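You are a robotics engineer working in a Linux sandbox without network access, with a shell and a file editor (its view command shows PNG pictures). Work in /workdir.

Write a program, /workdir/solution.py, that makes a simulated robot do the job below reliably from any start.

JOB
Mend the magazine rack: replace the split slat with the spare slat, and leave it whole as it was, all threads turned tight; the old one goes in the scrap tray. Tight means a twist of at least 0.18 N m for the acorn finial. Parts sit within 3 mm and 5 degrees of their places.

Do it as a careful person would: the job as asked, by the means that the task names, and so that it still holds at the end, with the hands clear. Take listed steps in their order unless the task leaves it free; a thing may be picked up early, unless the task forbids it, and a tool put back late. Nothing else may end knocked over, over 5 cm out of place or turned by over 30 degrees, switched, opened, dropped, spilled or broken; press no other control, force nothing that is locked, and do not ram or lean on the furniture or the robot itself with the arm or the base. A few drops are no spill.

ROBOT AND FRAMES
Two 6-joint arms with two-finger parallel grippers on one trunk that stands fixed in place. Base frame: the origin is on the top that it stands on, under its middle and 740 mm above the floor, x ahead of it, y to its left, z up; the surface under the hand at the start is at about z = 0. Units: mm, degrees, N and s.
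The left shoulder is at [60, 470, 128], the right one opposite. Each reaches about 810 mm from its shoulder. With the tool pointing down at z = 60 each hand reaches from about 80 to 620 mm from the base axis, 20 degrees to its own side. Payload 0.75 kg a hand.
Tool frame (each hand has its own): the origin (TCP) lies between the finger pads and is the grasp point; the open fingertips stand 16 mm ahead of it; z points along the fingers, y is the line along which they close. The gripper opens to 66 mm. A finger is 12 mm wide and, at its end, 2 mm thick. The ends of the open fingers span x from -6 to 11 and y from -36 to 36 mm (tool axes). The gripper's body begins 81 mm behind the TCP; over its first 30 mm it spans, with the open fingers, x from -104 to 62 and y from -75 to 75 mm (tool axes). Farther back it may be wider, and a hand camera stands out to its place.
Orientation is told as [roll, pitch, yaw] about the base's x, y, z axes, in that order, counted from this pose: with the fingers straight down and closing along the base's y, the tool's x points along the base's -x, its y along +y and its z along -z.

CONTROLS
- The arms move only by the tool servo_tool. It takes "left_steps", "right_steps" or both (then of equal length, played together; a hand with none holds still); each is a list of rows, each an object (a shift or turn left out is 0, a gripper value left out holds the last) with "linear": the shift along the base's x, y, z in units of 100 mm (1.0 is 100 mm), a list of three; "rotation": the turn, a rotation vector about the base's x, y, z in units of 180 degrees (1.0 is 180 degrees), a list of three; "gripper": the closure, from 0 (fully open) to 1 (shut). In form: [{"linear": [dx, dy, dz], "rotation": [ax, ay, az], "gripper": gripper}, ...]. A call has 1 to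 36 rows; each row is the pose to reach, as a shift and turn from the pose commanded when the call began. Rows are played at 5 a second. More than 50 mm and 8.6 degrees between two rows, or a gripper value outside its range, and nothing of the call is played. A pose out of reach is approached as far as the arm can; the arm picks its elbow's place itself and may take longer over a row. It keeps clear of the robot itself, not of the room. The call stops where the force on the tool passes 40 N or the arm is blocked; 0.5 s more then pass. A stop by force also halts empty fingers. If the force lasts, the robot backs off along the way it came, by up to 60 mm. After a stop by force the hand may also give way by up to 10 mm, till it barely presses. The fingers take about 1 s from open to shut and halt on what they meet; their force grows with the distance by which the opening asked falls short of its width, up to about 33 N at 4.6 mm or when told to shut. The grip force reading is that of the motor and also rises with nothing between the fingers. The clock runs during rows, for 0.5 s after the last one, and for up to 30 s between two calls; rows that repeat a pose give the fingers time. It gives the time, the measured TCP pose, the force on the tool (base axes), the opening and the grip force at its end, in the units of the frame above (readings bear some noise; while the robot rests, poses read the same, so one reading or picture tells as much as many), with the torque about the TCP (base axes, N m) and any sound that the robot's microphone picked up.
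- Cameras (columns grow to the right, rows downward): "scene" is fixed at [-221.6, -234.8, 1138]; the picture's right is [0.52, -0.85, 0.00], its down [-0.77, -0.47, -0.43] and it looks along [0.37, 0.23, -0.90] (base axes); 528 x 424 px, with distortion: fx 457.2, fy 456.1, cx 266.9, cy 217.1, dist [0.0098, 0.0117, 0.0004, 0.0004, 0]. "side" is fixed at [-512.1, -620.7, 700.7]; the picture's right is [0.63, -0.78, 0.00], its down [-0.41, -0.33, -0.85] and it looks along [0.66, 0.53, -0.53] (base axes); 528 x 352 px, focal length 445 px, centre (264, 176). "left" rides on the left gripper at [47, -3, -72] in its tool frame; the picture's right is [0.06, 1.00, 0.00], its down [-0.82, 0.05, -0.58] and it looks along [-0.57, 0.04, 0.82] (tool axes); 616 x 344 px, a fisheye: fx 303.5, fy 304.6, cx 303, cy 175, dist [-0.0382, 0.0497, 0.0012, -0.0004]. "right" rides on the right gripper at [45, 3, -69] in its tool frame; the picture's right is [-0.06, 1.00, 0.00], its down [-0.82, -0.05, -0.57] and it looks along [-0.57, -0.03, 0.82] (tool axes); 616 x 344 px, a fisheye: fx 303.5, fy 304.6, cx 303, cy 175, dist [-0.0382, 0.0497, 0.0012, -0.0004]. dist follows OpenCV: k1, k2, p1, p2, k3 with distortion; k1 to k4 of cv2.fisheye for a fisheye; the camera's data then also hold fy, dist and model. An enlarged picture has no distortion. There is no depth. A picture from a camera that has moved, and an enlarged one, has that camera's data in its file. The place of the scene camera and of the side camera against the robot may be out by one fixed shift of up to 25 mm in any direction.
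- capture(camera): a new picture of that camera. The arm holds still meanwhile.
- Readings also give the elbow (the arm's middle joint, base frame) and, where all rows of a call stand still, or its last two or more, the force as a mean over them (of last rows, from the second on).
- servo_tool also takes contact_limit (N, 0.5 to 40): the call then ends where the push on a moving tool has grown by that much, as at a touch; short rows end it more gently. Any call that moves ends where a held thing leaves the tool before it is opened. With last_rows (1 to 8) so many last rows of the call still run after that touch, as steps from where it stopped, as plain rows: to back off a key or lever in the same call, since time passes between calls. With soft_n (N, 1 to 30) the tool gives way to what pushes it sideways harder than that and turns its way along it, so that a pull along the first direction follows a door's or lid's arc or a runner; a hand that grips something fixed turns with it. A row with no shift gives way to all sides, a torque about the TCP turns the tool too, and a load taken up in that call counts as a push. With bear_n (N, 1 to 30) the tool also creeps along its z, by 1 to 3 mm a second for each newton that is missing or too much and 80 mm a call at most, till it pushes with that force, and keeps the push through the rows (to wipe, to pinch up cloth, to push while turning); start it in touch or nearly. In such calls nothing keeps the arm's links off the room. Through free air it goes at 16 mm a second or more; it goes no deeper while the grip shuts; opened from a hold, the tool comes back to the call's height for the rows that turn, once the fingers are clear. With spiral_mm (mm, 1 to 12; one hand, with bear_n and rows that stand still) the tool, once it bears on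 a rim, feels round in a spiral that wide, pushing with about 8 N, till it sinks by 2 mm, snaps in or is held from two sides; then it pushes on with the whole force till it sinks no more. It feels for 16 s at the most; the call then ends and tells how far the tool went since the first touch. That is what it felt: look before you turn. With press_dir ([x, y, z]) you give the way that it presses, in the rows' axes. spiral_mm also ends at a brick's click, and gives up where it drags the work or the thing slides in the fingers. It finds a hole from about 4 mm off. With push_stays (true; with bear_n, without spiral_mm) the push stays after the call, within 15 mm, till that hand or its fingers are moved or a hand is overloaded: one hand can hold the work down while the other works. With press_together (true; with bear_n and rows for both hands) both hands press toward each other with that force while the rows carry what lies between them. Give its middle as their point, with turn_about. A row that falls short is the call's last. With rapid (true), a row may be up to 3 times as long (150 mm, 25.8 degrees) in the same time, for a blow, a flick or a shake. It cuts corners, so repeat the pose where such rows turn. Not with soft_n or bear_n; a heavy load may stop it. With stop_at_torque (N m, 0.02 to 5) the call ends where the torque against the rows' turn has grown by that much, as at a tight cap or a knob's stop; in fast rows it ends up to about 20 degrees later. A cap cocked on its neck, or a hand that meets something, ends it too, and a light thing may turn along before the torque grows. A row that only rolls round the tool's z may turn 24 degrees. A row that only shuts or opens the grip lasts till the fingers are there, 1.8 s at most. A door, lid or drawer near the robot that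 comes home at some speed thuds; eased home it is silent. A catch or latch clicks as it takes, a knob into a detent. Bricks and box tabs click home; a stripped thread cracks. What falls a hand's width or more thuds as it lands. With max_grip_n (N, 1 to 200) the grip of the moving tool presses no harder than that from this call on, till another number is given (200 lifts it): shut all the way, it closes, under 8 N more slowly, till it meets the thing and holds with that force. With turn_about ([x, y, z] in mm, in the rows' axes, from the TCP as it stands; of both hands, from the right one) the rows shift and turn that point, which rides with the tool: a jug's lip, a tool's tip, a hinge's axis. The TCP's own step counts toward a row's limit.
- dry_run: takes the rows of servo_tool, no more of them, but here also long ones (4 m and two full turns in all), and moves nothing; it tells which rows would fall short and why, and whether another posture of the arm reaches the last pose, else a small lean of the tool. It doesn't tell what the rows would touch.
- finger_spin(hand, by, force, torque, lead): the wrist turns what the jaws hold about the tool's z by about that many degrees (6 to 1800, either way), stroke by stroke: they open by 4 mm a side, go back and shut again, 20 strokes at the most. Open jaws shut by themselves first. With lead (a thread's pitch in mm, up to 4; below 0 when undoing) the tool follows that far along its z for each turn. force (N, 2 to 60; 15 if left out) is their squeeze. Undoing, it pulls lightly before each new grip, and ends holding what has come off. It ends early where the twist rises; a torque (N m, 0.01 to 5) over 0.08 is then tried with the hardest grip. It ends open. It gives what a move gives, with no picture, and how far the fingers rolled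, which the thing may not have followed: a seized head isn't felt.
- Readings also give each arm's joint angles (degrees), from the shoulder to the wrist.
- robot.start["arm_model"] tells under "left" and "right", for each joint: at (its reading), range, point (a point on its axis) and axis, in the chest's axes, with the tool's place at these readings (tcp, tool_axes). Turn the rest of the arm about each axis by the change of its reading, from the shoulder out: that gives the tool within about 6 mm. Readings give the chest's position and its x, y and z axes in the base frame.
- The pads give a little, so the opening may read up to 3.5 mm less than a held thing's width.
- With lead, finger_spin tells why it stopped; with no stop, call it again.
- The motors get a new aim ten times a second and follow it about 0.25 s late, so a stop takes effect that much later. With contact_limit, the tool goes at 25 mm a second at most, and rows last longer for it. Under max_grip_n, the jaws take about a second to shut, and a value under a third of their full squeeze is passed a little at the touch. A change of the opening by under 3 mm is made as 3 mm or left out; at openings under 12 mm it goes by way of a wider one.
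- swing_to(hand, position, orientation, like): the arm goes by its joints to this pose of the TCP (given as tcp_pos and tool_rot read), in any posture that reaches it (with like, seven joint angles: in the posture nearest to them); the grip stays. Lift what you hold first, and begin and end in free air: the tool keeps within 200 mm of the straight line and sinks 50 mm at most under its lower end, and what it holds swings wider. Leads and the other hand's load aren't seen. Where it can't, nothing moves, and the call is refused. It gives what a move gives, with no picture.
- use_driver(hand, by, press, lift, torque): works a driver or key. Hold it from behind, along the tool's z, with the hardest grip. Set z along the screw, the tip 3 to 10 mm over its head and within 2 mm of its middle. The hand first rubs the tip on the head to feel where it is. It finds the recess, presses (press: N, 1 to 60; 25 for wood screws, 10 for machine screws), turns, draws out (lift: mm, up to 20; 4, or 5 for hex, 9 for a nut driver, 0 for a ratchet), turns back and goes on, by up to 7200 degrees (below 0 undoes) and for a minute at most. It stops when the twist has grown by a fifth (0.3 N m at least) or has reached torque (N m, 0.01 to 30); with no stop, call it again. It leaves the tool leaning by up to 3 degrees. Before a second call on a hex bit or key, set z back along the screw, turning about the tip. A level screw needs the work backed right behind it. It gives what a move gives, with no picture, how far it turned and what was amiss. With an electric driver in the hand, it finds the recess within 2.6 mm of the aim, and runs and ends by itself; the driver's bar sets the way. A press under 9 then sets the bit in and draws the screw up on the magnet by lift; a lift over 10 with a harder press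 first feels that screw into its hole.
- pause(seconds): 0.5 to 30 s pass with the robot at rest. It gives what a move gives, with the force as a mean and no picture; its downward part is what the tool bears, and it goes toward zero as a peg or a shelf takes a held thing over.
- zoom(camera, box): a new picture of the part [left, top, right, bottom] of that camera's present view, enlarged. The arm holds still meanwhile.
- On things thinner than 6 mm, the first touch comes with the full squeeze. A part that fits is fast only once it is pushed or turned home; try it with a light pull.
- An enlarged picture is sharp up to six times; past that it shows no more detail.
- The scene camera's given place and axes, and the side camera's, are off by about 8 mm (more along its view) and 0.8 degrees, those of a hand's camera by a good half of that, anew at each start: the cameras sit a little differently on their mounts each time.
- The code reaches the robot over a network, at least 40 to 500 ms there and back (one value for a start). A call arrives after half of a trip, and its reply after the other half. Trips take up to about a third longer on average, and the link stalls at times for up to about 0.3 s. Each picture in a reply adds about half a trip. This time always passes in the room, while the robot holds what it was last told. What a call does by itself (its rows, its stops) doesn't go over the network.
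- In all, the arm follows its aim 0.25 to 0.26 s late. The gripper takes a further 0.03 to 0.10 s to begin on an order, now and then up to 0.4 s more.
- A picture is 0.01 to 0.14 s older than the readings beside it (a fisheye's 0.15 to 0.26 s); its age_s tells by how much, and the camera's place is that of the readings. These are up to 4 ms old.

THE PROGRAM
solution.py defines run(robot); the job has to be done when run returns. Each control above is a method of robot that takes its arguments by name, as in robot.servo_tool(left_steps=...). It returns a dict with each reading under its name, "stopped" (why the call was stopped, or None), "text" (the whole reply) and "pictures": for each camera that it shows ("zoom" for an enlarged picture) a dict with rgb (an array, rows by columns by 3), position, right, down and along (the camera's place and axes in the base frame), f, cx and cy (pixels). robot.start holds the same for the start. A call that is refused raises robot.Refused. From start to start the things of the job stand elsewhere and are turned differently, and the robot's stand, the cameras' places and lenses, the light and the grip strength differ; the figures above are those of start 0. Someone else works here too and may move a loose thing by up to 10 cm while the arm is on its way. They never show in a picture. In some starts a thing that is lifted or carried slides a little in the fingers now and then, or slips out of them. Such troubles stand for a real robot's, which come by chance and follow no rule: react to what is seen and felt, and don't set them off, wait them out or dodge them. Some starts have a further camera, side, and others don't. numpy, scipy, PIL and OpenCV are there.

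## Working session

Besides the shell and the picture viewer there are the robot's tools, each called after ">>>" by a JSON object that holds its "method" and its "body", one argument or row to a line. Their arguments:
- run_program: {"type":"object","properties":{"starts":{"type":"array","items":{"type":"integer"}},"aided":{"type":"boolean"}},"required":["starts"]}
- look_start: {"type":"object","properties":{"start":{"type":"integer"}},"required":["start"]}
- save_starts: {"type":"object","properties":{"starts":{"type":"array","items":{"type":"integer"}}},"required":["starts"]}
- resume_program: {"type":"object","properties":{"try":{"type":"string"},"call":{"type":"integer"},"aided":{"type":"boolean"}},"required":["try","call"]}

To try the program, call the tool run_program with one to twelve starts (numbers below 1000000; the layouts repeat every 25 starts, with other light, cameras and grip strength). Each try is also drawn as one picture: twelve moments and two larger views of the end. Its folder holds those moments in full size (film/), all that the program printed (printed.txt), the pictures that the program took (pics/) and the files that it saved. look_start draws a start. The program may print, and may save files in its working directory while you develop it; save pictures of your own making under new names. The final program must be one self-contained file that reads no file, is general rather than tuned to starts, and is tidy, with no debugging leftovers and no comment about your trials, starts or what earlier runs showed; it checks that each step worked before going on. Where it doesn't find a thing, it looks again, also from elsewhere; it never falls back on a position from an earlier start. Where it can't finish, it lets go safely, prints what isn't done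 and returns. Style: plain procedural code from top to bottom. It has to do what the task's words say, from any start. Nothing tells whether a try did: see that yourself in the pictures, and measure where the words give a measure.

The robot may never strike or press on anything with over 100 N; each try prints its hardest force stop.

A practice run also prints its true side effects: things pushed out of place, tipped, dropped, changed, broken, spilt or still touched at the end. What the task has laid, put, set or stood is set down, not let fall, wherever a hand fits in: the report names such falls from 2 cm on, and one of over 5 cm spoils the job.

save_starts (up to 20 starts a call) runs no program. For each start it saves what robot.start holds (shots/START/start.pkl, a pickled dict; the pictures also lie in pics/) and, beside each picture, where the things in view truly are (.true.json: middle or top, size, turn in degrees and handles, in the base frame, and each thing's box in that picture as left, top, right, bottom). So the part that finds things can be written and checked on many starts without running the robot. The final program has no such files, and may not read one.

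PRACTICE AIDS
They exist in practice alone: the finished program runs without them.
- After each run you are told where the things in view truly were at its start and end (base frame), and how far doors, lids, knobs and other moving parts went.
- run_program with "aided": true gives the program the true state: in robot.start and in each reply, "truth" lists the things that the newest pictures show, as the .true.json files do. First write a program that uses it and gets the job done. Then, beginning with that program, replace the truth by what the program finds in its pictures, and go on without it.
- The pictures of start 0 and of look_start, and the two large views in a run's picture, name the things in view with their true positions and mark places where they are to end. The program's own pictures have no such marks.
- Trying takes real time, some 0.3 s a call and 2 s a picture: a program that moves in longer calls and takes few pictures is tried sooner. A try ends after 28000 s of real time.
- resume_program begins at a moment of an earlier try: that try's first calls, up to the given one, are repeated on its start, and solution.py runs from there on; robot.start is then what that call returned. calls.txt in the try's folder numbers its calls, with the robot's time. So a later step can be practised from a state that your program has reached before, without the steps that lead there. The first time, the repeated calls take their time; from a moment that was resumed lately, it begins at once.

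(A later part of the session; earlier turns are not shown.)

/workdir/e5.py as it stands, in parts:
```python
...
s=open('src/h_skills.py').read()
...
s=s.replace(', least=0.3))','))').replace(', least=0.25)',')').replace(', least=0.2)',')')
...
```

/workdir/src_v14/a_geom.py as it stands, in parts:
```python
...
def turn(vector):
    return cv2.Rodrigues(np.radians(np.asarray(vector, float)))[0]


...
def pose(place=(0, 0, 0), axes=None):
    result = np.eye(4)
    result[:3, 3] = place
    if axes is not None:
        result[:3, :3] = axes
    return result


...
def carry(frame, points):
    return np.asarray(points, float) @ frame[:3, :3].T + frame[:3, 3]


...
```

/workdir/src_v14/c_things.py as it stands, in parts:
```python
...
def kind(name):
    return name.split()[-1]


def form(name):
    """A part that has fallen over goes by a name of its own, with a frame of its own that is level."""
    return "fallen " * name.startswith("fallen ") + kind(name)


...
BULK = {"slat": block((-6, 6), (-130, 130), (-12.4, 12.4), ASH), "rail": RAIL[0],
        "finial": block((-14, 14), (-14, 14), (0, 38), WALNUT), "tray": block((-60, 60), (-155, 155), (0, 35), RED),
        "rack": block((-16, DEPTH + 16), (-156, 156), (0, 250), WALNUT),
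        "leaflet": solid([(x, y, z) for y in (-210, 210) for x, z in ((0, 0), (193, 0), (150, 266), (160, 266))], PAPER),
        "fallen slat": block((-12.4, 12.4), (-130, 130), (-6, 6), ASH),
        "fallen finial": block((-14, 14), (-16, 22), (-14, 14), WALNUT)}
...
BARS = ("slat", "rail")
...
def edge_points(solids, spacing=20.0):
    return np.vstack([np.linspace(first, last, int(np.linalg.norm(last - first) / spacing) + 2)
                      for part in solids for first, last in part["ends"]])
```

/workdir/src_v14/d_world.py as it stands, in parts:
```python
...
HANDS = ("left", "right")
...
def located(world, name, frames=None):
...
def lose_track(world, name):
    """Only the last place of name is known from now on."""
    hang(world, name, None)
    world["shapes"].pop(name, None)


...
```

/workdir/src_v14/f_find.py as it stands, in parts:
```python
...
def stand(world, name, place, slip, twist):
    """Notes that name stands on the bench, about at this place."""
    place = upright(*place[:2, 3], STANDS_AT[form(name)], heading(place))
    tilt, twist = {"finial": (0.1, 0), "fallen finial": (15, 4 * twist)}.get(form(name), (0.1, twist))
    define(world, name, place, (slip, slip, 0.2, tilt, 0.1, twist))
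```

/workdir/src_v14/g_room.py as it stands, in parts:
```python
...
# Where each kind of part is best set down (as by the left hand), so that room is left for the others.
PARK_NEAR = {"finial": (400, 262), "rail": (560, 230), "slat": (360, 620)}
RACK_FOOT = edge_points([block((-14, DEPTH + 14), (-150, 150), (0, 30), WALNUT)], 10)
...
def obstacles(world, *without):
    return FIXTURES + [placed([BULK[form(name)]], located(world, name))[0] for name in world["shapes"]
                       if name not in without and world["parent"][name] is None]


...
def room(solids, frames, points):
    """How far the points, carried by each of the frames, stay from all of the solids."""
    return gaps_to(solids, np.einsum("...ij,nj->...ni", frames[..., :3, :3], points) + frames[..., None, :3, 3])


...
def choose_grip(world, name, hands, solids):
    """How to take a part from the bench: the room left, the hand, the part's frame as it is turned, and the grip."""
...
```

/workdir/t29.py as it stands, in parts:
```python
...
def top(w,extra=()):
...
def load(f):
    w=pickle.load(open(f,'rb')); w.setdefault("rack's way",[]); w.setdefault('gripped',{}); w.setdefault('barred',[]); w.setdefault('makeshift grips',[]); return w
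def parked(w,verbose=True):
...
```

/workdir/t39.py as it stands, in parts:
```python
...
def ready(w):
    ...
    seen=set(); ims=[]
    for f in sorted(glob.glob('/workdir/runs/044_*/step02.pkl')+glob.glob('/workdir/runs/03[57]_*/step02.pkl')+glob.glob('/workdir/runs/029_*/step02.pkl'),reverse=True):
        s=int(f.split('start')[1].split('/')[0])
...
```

```bash
cd /workdir && cat t34.py | head -30; cat > t49.py <<'E'
# offline: mover stress on all parked parts
from t39 import *
import copy
G['log']=lambda *a:None
G['PARK_NEAR'].update(eval(sys.argv[1]))
rng=np.random.default_rng(1)
fs={}
for f in sorted(glob.glob('/workdir/runs/044_*/step02.pkl')+glob.glob('/workdir/runs/03[57]_*/step02.pkl')+glob.glob('/workdir/runs/029_*/step02.pkl')):
    fs[int(f.split('start')[1].split('/')[0])%25]=f
def mover(w,name):
    p0=located(w,name)
    for _ in range(100):
        a=rng.uniform(0,360); p=pose(turn(Z*a)@X*rng.uniform(45,100))@p0
        pts=edge_points([BULK[form(name)]],10)
        if room(obstacles(w,name),p[None],pts)[0]>8 and carry(p,pts)[:,0].min()>-80 and carry(p,pts)[:,1].max()<560:
            stand(w,name,p,1,1); return p
bad={};tot={};ims=[]
for k in sorted(fs)[::2]:
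    w=load(fs[k]); ready(w); parked(w,True); ims.append(top(w))
    order=w['above'][::-1]
    for name in order:
        hands=HANDS if kind(name) in BARS else [name.split()[0]]
        for it in range(8):
            w1=copy.deepcopy(w); p=mover(w1,name)
            if p is None: continue
            r=choose_grip(w1,name,hands,obstacles(w1,name))[0]
            tot[name]=tot.get(name,0)+1
            if r<0:
                wider=choose_grip(w1,name,hands,obstacles(w1,name,'rack'))[0]
                bad.setdefault(name,[]).append('%d,%d:%d/%d'%(*p[:2,3],r,wider))
        lose_track(w,name)
for n in tot: print(n,tot[n],len(bad.get(n,[])),bad.get(n,[])[:10])
ims+= [ims[0]*0]*(-len(ims)%4)
cv2.imwrite('/workdir/v/m%s.png'%sys.argv[2],cv2.resize(np.vstack([np.hstack(ims[i:i+4]) for i in range(0,len(ims),4)]),None,fx=.5,fy=.5,interpolation=cv2.INTER_AREA))
E
(timeout 570 python3 t49.py "{}" a > /tmp/a.txt 2>&1 & timeout 570 python3 t49.py "{'rail':(350,620)}" b > /tmp/b.txt 2>&1; wait); tail -9 /tmp/a.txt; cat /tmp/b.txt
```

```text
# offline: take -> park -> retake chain of the spare slat
import sys; sys.argv=sys.argv
from t29 import *
def chain(w,name,verbose=True):
    out=[];t=time.time()
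    hands=HANDS if kind(name) in BARS else [name.split()[0]]
    for k in range(5):
        room_left,hand,frame,grip=choose_grip(w,name,hands,obstacles(w,name))
        a=angles_at(w,hand,frame@raised(grip,40))
        if a is not None: w['angles'][hand]=a
        define(w,name,inverse(grip),np.ones(6),hand)
        out.append('%s %.0f a%.0f l%.0f'%(hand[0],room_left,grip[1,3],np.linalg.norm(turn_of(grip@inverse(grip_on(name,hand))))))
        if room_left<0: out.append('TIGHT')
        if well_held(w,hand,name): out.append('OK'); break
        w['makeshift grips'].append((name,grip))
        try: p=parking_place(w,hand,name)
        except RuntimeError: out.append('NOPARK'); break
        stand(w,name,p,1,1); out.append('-> (%d,%d,%d)'%(*p[:2,3],heading(p)))
    else: out.append('LOOP')
    return ' '.join(out)+' %.1fs'%(time.time()-t)
if __name__=='__main__':
    seen=set()
    for f in sorted(glob.glob('/workdir/runs/03[57]_*/step09.pkl')+glob.glob('/workdir/runs/029_*/step09.pkl'),reverse=True):
        s=int(f.split('start')[1].split('/')[0])
        if s%25 in seen: continue
        seen.add(s%25)
        w=load(f); print(s,s%25,located(w,'spare slat')[:2,3].round(),chain(w,'spare slat'))
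nial(290,-280,-90) nial(400,260,-90) rail(490,270,0) slat(360,490,90) slat(320,430,90) slat(320,380,90) [21. 21. 19.  9.  9.  9.] 3.3s
nial(400,-240,180) nial(400,260,-90) rail(490,270,0) slat(360,490,90) slat(320,430,90) slat(320,380,90) [18. 23. 19.  9.  9.  9.] 3.2s
nial(340,-260,180) nial(400,260,-90) rail(490,270,0) slat(360,490,90) slat(320,430,90) slat(320,380,90) [19. 22. 19.  9.  9.  9.] 2.7s
number 4 slat 104 26 ['379,466:-2/-2', '373,462:-2/-2', '337,468:-3/-3', '372,461:-2/-2', '307,454:-2/-2', '309,455:-2/-2', '354,451:-3/-3', '359,450:-2/-2', '308,460:-2/-2', '379,458:-1/-1']
number 5 slat 104 22 ['315,516:-2/-2', '340,515:-2/-2', '367,460:-2/-2', '323,466:-2/-2', '379,464:-2/-2', '354,462:-2/-2', '362,463:-2/-2', '397,465:-2/-2', '366,466:-2/-2', '351,462:-2/-2']
number 6 slat 104 0 []
top rail 104 50 ['555,255:-7/-7', '550,330:-5/-5', '515,331:-6/-6', '519,364:-4/-4', '543,270:-6/-6', '510,213:-1/-1', '531,241:-7/-7', '539,247:-7/-7', '528,191:-4/-4', '552,252:-7/-7']
left finial 104 0 []
right finial 104 1 ['256,-201:-14/18']
nial(210,-270,-90) nial(400,260,-90) rail(350,480,90) slat(360,420,90) slat(370,370,90) slat(480,210,0) [20. 34.  7.  9.  9. 16.] 3.5s
nial(310,-330,180) nial(400,260,-90) rail(350,480,90) slat(360,420,90) slat(370,370,90) slat(480,210,0) [19. 34.  7.  9.  9. 16.] 3.4s
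nial(280,-280,-90) nial(400,260,-90) rail(350,480,90) slat(360,420,90) slat(370,370,90) slat(370,320,90) [22. 18.  7.  9.  9.  9.] 3.6s
nial(250,-280,-90) nial(400,260,-90) rail(350,480,90) slat(360,420,90) slat(370,370,90) slat(480,210,0) [22. 34.  7.  9.  9. 16.] 3.5s
nial(370,-350,180) nial(400,260,-90) rail(350,480,90) slat(360,420,90) slat(290,380,90) slat(460,260,0) [20. 20.  7.  7.  5. 12.] 3.6s
nial(210,-280,-90) nial(400,260,-90) rail(350,480,90) slat(360,420,90) slat(370,370,90) slat(330,320,-90) [19. 18.  7.  9.  9.  9.] 3.5s
nial(250,-280,-90) nial(400,260,-90) rail(350,480,90) slat(360,420,90) slat(370,370,90) slat(370,320,90) [19. 18.  7.  9.  9.  9.] 3.8s
nial(300,-270,180) nial(400,260,-90) rail(350,480,90) slat(360,420,90) slat(370,370,90) slat(480,210,0) [20. 34.  7.  9.  9. 16.] 3.7s
nial(220,-270,90) nial(400,260,-90) rail(350,480,90) slat(360,420,90) slat(370,370,90) slat(480,210,0) [14. 34.  7.  9.  9. 16.] 3.1s
nial(270,-270,-90) nial(400,260,-90) rail(350,480,90) slat(360,420,90) slat(370,370,90) slat(480,210,0) [21. 34.  7.  9.  9. 16.] 3.3s
nial(290,-280,-90) nial(400,260,-90) rail(350,480,90) slat(360,420,90) slat(370,370,90) slat(330,320,-90) [21. 19.  7.  9.  9.  9.] 3.1s
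nial(400,-240,180) nial(400,260,-90) rail(350,480,90) slat(360,420,90) slat(370,370,90) slat(330,320,-90) [18. 19.  7.  9.  9.  9.] 3.2s
nial(340,-260,180) nial(400,260,-90) rail(350,480,90) slat(360,420,90) slat(360,380,90) slat(480,220,0) [19. 22.  7.  7.  7. 16.] 2.9s
number 4 slat 104 35 ['539,286:-5/-5', '511,150:-2/-2', '562,189:-12/-12', '532,293:-4/-4', '551,217:-6/-6', '539,199:-5/-5', '541,216:-6/-6', '539,209:-6/-6', '548,221:-5/-5', '523,232:0/0']
number 5 slat 104 8 ['423,442:-1/-1', '387,448:-3/-3', '417,442:-1/-1', '411,396:-1/-1', '347,441:-3/-3', '388,440:-4/-4', '327,447:-2/-2', '414,396:-1/-1']
number 6 slat 104 4 ['323,447:-2/-2', '398,449:-2/-2', '300,449:-4/-4', '389,514:0/0']
top rail 104 0 []
left finial 104 0 []
right finial 104 0 []
```

```bash
cd /workdir && ls && cat src/g_room.py && cat t49.py
```

```text
__pycache__
ba.py
build.py
cal.pkl
dev.py
dev_solution.py
devrun.py
e1.py
e2.py
e3.py
e4.py
e5.py
ed.py
final_v1.py
final_v2.py
final_v3.py
final_v4.py
lay.py
lib0.py
lint.py
mont.py
mv.py
pics
runs
shots
sl.py
solution.py
src
src_v1
src_v10
src_v11
src_v12
src_v13
src_v14
src_v2
src_v3
src_v4
src_v5
src_v6
src_v7
src_v8
src_v9
st.py
st2.py
start0
summ.py
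t1.py
t10.py
t11.py
t12.py
t13.py
t14.py
t15.py
t16.py
t17.py
t18.py
t19.py
t2.py
t20.py
t21.py
t22.py
t23.py
t24.py
t25.py
t26.py
t27.py
t28.py
t29.py
t3.py
t30.py
t31.py
t32.py
t33.py
t34.py
t35.py
t36.py
t37.py
t38.py
t39.py
t4.py
t40.py
t41.py
t42.py
t43.py
t44.py
t45.py
t46.py
t47.py
t48.py
t49.py
t5.py
t6.py
t7.py
t8.py
t9.py
test_drop.py
test_drop2.py
test_dry.py
test_fallen.py
test_inject.py
tr.py
tz.py
v


# ---------------------------------------------------------------- where there is room

ARM_FOOT = [lathed([(105, 0), (105, 25)], ROBOT, 12), lathed([(100, 0), (110, 90), (110, 160), (85, 260)], ROBOT, 16)]
# The trunk, the wall behind the bench, and the feet of the arms.
FIXTURES = [lathed([(45, 0), (45, 400)], ROBOT, 8), block((585, 600), (-720, 570), (0, 800), PAPER)] + [
    part for side in (-1, 1) for part in placed(ARM_FOOT, shift(60, side * 470))]
WORK_AREA = np.array([[20.0, -480.0], [510.0, 500.0]])
# Where each kind of part is best set down (as by the left hand), so that room is left for the others.
PARK_NEAR = {"finial": (400, 262), "rail": (560, 230), "slat": (360, 620)}
RACK_FOOT = edge_points([block((-14, DEPTH + 14), (-150, 150), (0, 30), WALNUT)], 10)
LEAN, GRIP_SPARE, FOREARM_RADIUS = 15.0, 24.0, 35.0


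def rack_at(place):
    return placed([BULK["rack"]], place)


def obstacles(world, *without):
    return FIXTURES + [placed([BULK[form(name)]], located(world, name))[0] for name in world["shapes"]
                       if name not in without and world["parent"][name] is None]


def gaps_to(solids, points):
    """How far each set of points stays from all of the solids."""
    points = points.astype(np.float32)
    return np.min([(points @ planes[:, :3].T + planes[:, 3]).max(-1).min(-1)
                   for planes in (part["planes"].astype(np.float32) for part in solids)], 0)


def room(solids, frames, points):
    """How far the points, carried by each of the frames, stay from all of the solids."""
    return gaps_to(solids, np.einsum("...ij,nj->...ni", frames[..., :3, :3], points) + frames[..., None, :3, 3])


def hand_points(opening):
    fingers = finger_solids(opening)[:6]
    return np.vstack([edge_points(HAND_BODY, 25), np.unique(edge_points(fingers, 30).round(), axis=0)])


def grip_on(name, hand, along=12.0, lean=0.0):
    """The tool's pose in the frame of a part; on a bar the wrist leans toward the hand's own side."""
    if kind(name) == "finial":
        return tool_pose(Z * GRIP_HEIGHT[form(name)], 90, lean)
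    return tool_pose((0, SIDE[hand] * along, GRIP_HEIGHT[form(name)]), -90 * SIDE[hand], LEAN + lean)


def fit_for_work(hand, name, grip):
    """Whether a part lies in this grip about as it has to for fitting it."""
    miss = offset(grip_on(name, hand, 0), grip)
    return np.linalg.norm(miss[:3]) < 35 and np.linalg.norm(miss[3:]) < 10


def well_held(world, hand, name):
    return fit_for_work(hand, name, inverse(world["frames"][name]))


def ease(world, hand, name, tools, solids):
    """The least of the room for hand and forearm and of the arm's leeway, at these poses and on the way down to them."""
    above = tools.copy()
    above[:, 2, 3] = CARRY_HEIGHT
    wrists, directions = tools[:, :3, 3] - HAND_LENGTH * tools[:, :3, 2], forearms(world, hand, tools)[1]
    forearm = wrists[:, None] - np.arange(0, 200, 20)[:, None] * directions[:, None]
    return np.min([room(solids, tools, hand_points(WIDTH[form(name)] + GRIP_SPARE)), gaps_to(solids, forearm) - FOREARM_RADIUS,
                   10 + leeway(world, hand, tools), np.maximum(10 + leeway(world, hand, above), 2),
                   *[np.linalg.norm(wrists - wrist, axis=1) / 2 - 12 for wrist in world["barred"]]], 0)


def ways_to_take(name, hand):
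    """For each way: how far the part's frame is turned, as its symmetry allows, the grip, and its drawback."""
    if form(name) == "fallen finial":  # The fingers point toward its foot, so that it can be stood up.
        return [(0, spin(Z * yaw) @ grip_on(name, hand, lean=lean), 0) for yaw, lean in ((0, 45), (180, -38))]
    if form(name) == "finial":
        return [(yaw, grip_on(name, hand, lean=lean), 11 * (lean != 0) + 0.02 * abs(lean))
                for yaw in range(0, 360, 15) for lean in (0, 30, -20, -35)]
    if form(name) == "fallen slat":  # The middle is left for the other hand.
        return [(yaw, grip_on(name, hand, along), 0.1 * (95 - along)) for yaw in (0, 180) for along in (95, 70, 45, 20, 0)]
    return [(yaw, grip_on(name, hand, along, lean),
             11 * (abs(along) > 25 or lean != 0) + 0.02 * (abs(along - 12) + abs(lean)) + yaw / 90)
            for yaw in (0, 180) for along in (12, 0, -12, 22, -22, 45, -45, 70, -70, 95, -95) for lean in (0, 20, -45)]


def choose_grip(world, name, hands, solids):
    """How to take a part from the bench: the room left, the hand, the part's frame as it is turned, and the grip."""
    choices = []
    for hand in hands:
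        ways = [(located(world, name) @ spin(Z * yaw), grip, drawback) for yaw, grip, drawback in ways_to_take(name, hand)]
        tools = np.array([frame @ grip for frame, grip, _ in ways])
        eases, twists = ease(world, hand, name, tools, solids), wrist_places(world, hand, tools)[2]
        for (frame, grip, drawback), room_left, twist in zip(ways, eases, twists):
            repeats = sum(part == name and np.allclose(grip, used) for part, used in world["makeshift grips"])
            merit = min(room_left, 18) - drawback - 8 * repeats - 0.002 * abs(twist) + 0.01 * SIDE[hand] * frame[1, 3]
            choices.append((merit if room_left > 0 else room_left - 100, room_left, hand, frame, grip))
    return max(choices, key=lambda choice: choice[0])[1:]


def parking_places(world, hand, name, spacing, yaws):
    """Free places on the bench where the hand can set its part down, each with the ease of that and of taking it again."""
    solids = obstacles(world) + [part for place in world["rack's way"] for part in rack_at(place)]
    grid = bench_grid(*WORK_AREA, spacing).reshape(-1, 3) + Z * STANDS_AT[form(name)]
    frames = np.concatenate([np.tile(spin(Z * yaw), (len(grid), 1, 1)) for yaw in yaws])
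    frames[:, :3, 3] = np.tile(grid, (len(yaws), 1))
    grip, points = inverse(world["frames"][name]), edge_points([BULK[form(name)]], 15)
    frames = frames[leeway(world, hand, frames @ grip) > 5]
    frames = frames[room(FIXTURES, frames @ grip, edge_points(HAND_BODY, 40)) > 14]
    corners = np.einsum("fij,nj->fni", frames[:, :2, :3], points) + frames[:, None, :2, 3]
    frames = frames[np.all((corners > WORK_AREA[0] - 15) & (corners < WORK_AREA[1]), axis=(1, 2))]
    gaps = room(solids, frames, np.vstack([points, points + np.sign(points) * X * GRIP_SPARE / 2]))
    frames, gaps = frames[gaps > 6], gaps[gaps > 6]
    enough = np.minimum(gaps / 3, 6.5) if kind(name) == "slat" else np.minimum(gaps / 1.5, 18)
    eases = np.minimum(enough, ease(world, hand, name, frames @ grip, solids))
    frames, eases = frames[eases > 2], eases[eases > 2]
    again = [ease(world, hand, name, frames @ spin(Z * yaw) @ grip_on(name, hand), solids) - yaw / 180 for yaw in (0, 180)]
    return frames, np.minimum(eases, np.max(again, 0))


def parking_place(world, hand, name):
    """Where to set a part down: square to the bench, if there is room for that."""
    frames, scores = parking_places(world, hand, name, 10.0, range(0, 360, 90))
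    if not np.any(scores > 4):
        frames, scores = parking_places(world, hand, name, 15.0, range(0, 360, 15))
    if len(frames) == 0:
        raise RuntimeError(f"there is no room to set the {name} down")
    tools = frames @ inverse(world["frames"][name])
    twists = wrist_places(world, hand, tools)[2] - wrist_places(world, hand, located(world, hand))[2]
    detours = 0.02 * np.linalg.norm(frames[:, :2, 3] * (1, SIDE[hand]) - PARK_NEAR[kind(name)], axis=1) + 0.005 * np.abs(twists)
    return frames[np.argmax(scores - detours - 100 * (scores <= 2))]


def tray_place(world, hand, name):
    options = [(x, yaw) for x in (0, 6, -6, 12, -12) for yaw in (0, 180)]
    frames = np.array([located(world, "tray") @ upright(x, 0, TRAY_FLOOR + STANDS_AT[form(name)], yaw) for x, yaw in options])
    scores = np.minimum(ease(world, hand, name, frames @ inverse(world["frames"][name]), obstacles(world, "tray")), 12)
    return frames[np.argmax(scores - [0.3 * abs(x) for x, _ in options])]


def viewpoint(hand):
    """From where, in the rack's frame, this hand watches the other one's work."""
    return tool_pose((60, SIDE[hand] * 215, 250), -108 * SIDE[hand], 25)


def rack_grip(hand):
    return tool_pose((DEPTH, SIDE[hand] * 12, RAIL_TOP - 3), -90 * SIDE[hand], LEAN)


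def working_leeway(world, racks):
    """How well both arms reach the side of the rack that comes apart."""
    return np.min([leeway(world, hand, racks @ tool) for hand in HANDS for tool in (
        slat_seat(0) @ grip_on("slat", hand, 0), shift(z=CARRY_HEIGHT) @ grip_on("slat", hand), viewpoint(hand),
        tool_pose((0, SIDE[hand] * POST_Y, CARRY_HEIGHT), 0))], 0)


def crowding(gaps):
    return 40 * np.exp(-np.maximum(gaps, -30) / 8)


def working_places(world, *without):
    """The best places for the rack to be worked on, each with its merit."""
    grid = bench_grid((170, -100), (231, 101), 4.0).reshape(-1, 3)
    racks = np.array([upright(*point, yaw) for point in grid for yaw in range(-20, 21, 4)])
    reach_left = working_leeway(world, racks)
    racks, reach_left = racks[reach_left > 2], reach_left[reach_left > 2]
    merits = 0.6 * np.minimum(reach_left, 20) - 0.3 * np.degrees(np.abs(racks[:, 1, 0]))
    merits -= crowding(room(obstacles(world, "rack", *without), racks, RACK_FOOT))
    return [(racks[k], merits[k]) for k in np.argsort(-merits)[:40]]


def home_places(world):
    """Where the rack stood, and places close by in case something is in the way there now."""
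    return [(located(world, "home") @ shift(x, y), -np.hypot(x, y) - 40 * (x != 0 or y != 0))
            for x in range(-30, 31, 15) for y in range(-30, 31, 15)]


def places_clear_of(world, hand, name, tool):
    """Places close to the rack's present one, each with the merit of the room that it leaves this hand at this pose."""
    places = [shift(x, y) @ located(world, "rack") for x in range(-90, 91, 15) for y in range(-90, 91, 15)]
    return [(place, 2 * min(ease(world, hand, name, tool[None], rack_at(place))[0], 15)) for place in places]


def plan_slide(world, goals, *without):
    """The best way to slide the rack to one of the goals: the room that it leaves, the hand, and its stops."""
    first, solids = located(world, "rack"), obstacles(world, "rack", *without)
    plans = []
    for goal, merit in goals:
        for corner in (between(first, goal, 0.5), upright(first[0, 3], goal[1, 3], 0, heading(goal)),
                       upright(goal[0, 3], first[1, 3], 0, heading(first))):
            way = np.array([between(*leg, share) for leg in ((first, corner), (corner, goal)) for share in (0.3, 0.6, 1)])
            length = np.linalg.norm(np.diff([first[:3, 3], corner[:3, 3], goal[:3, 3]], axis=0), axis=1).sum()
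            gaps = room(solids, way, RACK_FOOT)
            for hand in HANDS:
                tools = np.array([first, corner, goal, raised(first, 45), raised(goal, 45)]) @ rack_grip(hand)
                reach_left = leeway(world, hand, tools).min()
                worth = merit - crowding(gaps).mean() - 0.02 * length + 0.2 * min(reach_left, 35) - 100 * (reach_left < 0)
                plans.append((worth, gaps.min(), hand, [corner, goal]))
    return max(plans, key=lambda plan: plan[0])[1:]
# offline: mover stress on all parked parts
from t39 import *
import copy
G['log']=lambda *a:None
G['PARK_NEAR'].update(eval(sys.argv[1]))
rng=np.random.default_rng(1)
fs={}
for f in sorted(glob.glob('/workdir/runs/044_*/step02.pkl')+glob.glob('/workdir/runs/03[57]_*/step02.pkl')+glob.glob('/workdir/runs/029_*/step02.pkl')):
    fs[int(f.split('start')[1].split('/')[0])%25]=f
def mover(w,name):
    p0=located(w,name)
    for _ in range(100):
        a=rng.uniform(0,360); p=pose(turn(Z*a)@X*rng.uniform(45,100))@p0
        pts=edge_points([BULK[form(name)]],10)
        if room(obstacles(w,name),p[None],pts)[0]>8 and carry(p,pts)[:,0].min()>-80 and carry(p,pts)[:,1].max()<560:
            stand(w,name,p,1,1); return p
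bad={};tot={};ims=[]
for k in sorted(fs)[::2]:
    w=load(fs[k]); ready(w); parked(w,True); ims.append(top(w))
    order=w['above'][::-1]
    for name in order:
        hands=HANDS if kind(name) in BARS else [name.split()[0]]
        for it in range(8):
            w1=copy.deepcopy(w); p=mover(w1,name)
            if p is None: continue
            r=choose_grip(w1,name,hands,obstacles(w1,name))[0]
            tot[name]=tot.get(name,0)+1
            if r<0:
                wider=choose_grip(w1,name,hands,obstacles(w1,name,'rack'))[0]
                bad.setdefault(name,[]).append('%d,%d:%d/%d'%(*p[:2,3],r,wider))
        lose_track(w,name)
for n in tot: print(n,tot[n],len(bad.get(n,[])),bad.get(n,[])[:10])
ims+= [ims[0]*0]*(-len(ims)%4)
cv2.imwrite('/workdir/v/m%s.png'%sys.argv[2],cv2.resize(np.vstack([np.hstack(ims[i:i+4]) for i in range(0,len(ims),4)]),None,fx=.5,fy=.5,interpolation=cv2.INTER_AREA))
```

```bash
cd /workdir && cat src/i_job.py
```

```text
# ---------------------------------------------------------------- the steps of the job

def take(world, name):
    """Takes a part from the rack or from the bench. Gives the hand that holds it."""
    hand = "right" if name == "right finial" else "left"
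    if name in world["fitted"]:
        mounted(world, name, world["seats"][name], (0.3, 0.6, 0.3, 0.1, 0.3, 0.2))
    elif not known_posture(world, name):
        look_on_rack(world, name)
        if kind(name) == "rail" and not known_posture(world, name) and not search(world, name):
            look_in_rack(world, name)
    posture = known_posture(world, name)
    if posture and world["parent"][posture] == "rack":
        if kind(name) == "rail" and world["frames"][name][2, 1] < -0.3:  # It has tipped, with its right end up.
            hand = "right"
        if (unscrew if kind(name) == "finial" else take_bar)(world, hand, posture):
            return hand
        let_go(world, hand, posture)
        lose_track(world, posture)
    return take_from_bench(world, name, [hand] if kind(name) == "finial" else HANDS)


def survey(world):
    find(world, "rack")
    search(world, "leaflet")
    for hand in HANDS:
        calibrate(world, hand)
        rest(world, hand)
    find(world, "tray")
    find(world, "spare slat")
    split = list(SEATS)[-1 - split_level(world)]
    world["seats"].update({"split slat": SEATS[split], "spare slat": SEATS[split]})
    world["fitted"] = world["fitted"] - {split} | {"split slat"}
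    world["above"] = list(SEATS)[:list(SEATS).index(split)]
    define(world, "home", np.eye(4), np.zeros(6), "rack")
    hang(world, "home", None)


def rack_in_reach(world):
    return working_leeway(world, located(world, "rack")) > -3


def bring_rack_into_reach(world):
    if rack_in_reach(world):
        return
    gap, hand, stops = plan_slide(world, working_places(world))
    if gap < 15 and "spare slat" in world["shapes"] and world["parent"]["spare slat"] is None:
        wider, _, world["rack's way"] = plan_slide(world, working_places(world, "spare slat"), "spare slat")
        if wider > gap + 6:
            park(world, take(world, "spare slat"))
            gap, hand, stops = plan_slide(world, working_places(world))
    log('PLAN', gap, hand, [(stop[:2, 3], heading(stop)) for stop in stops])
    world["rack's way"] = stops[1:]
    slide_rack(world, hand, stops, 4)


def lay_ready(world, name):
    """Moves a part out of a cramped spot, while there is room, so that it can be gripped well later on."""
    for _ in range(3):
        bring_rack_into_reach(world)
        if not known_posture(world, name):
            find(world, name)
        if known_posture(world, name) != name:
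            return
        _, hand, _, grip = choose_grip(world, name, HANDS, obstacles(world, name))
        if fit_for_work(hand, name, grip):
            return
        park(world, take(world, name))


def take_off(world, name):
    bring_rack_into_reach(world)
    park(world, take(world, name))


def scrap(world, name):
    if name not in world["fitted"] and in_tray(world, name):
        return
    bring_rack_into_reach(world)
    hand = take(world, name)
    held = held_by(world, hand)
    travel(world, hand, tool_for(world, held, raised(tray_place(world, hand, held), 200)), within=8)
    loosen(world, "tray", ON_BENCH * (3, 3, 0, 0, 0, 1))
    if not see_loose(world, hand, "tray"):
        find(world, "tray")
    set_down(world, hand, held, tray_place(world, hand, held))
    if not in_tray(world, held):
        lose_track(world, held)
        raise RuntimeError(f"the {name} does not lie in the tray")


def refit(world, name):
    for _ in range(5):
        bring_rack_into_reach(world)
        hand = take(world, name)
        if form(held_by(world, hand)) == "fallen slat":
            hand = hand_over(world, hand, name)
        if form(held_by(world, hand)) == "fallen finial":
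            stand_up(world, hand, name)
        elif rack_in_reach(world) and well_held(world, hand, name):
            return (fit_bar if kind(name) in BARS else screw_on)(world, hand, name)
        else:
            park(world, hand)
    raise RuntimeError(f"the {name} cannot be gripped so as to fit it")


def put_rack_back(world):
    for _ in range(3):
        _, hand, stops = plan_slide(world, home_places(world))
        log('PLAN', hand, [(stop[:2, 3], heading(stop)) for stop in stops])
        if np.linalg.norm(offset(stops[1], located(world, "rack")) * (1, 1, 0, 0, 0, 2)) < 2.5:
            break
        slide_rack(world, hand, stops, 2)


def steps_of(world):
    """What is to be done, in order: the words for it, the function that does it, and the part."""
    return [("slide the rack into reach", bring_rack_into_reach),
            ("lay the spare slat ready", lay_ready, "spare slat"),
            *[(f"take off the {name}", take_off, name) for name in world["above"]],
            ("lay the split slat in the scrap tray", scrap, "split slat"),
            *[(f"fit the {name}", refit, name) for name in ["spare slat"] + world["above"][::-1]],
            ("slide the rack back", put_rack_back)]


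# ---------------------------------------------------------------- mishaps

def clear_hands(world):
    """Opens the fingers that carry nothing, and draws both hands back."""
    for hand in HANDS:
        if not held_by(world, hand):
            set_grip(world, hand, world["reading"][hand + "_opening"] + GRIP_SPARE)
        rest(world, hand)


def empty_hands(world):
    for hand in HANDS:
        if held_by(world, hand):
            park(world, hand)


def recover(world):
    """Frees the hands and finds out how things stand."""
    clear_hands(world)
    if "home" in world["frames"]:
        viewer = min(HANDS, key=lambda hand: held_by(world, hand) is not None)
        travel(world, viewer, within_reach(world, viewer, raised(located(world, "rack") @ viewpoint(viewer), 60)), within=15)
        if not rack_seen(world, viewer):
            find(world, "rack")
    empty_hands(world)


def persist(world, words, step, *details):
    """Does a step; after a mishap it starts the step afresh. Tells whether it was done."""
    for attempt in range(8):
        try:
            if attempt:
                recover(world)
            step(world, *details)
            return True
        except (RuntimeError, world["robot"].Refused) as trouble:
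            log(traceback.format_exc())
            print(f"Trying to {words}: {trouble}")
    return False


def run(robot):
    world = new_world(robot)
    steps = [("mend the rack",)]
    if persist(world, "look the job over", survey):
        steps = steps_of(world)
        while steps and persist(world, *steps[0]):
            steps.pop(0)
    for last_step in (empty_hands, clear_hands):
        persist(world, "leave the hands clear", last_step)
    print("Not done: " + "; ".join(step[0] for step in steps) if steps else "The rack is mended.")
```

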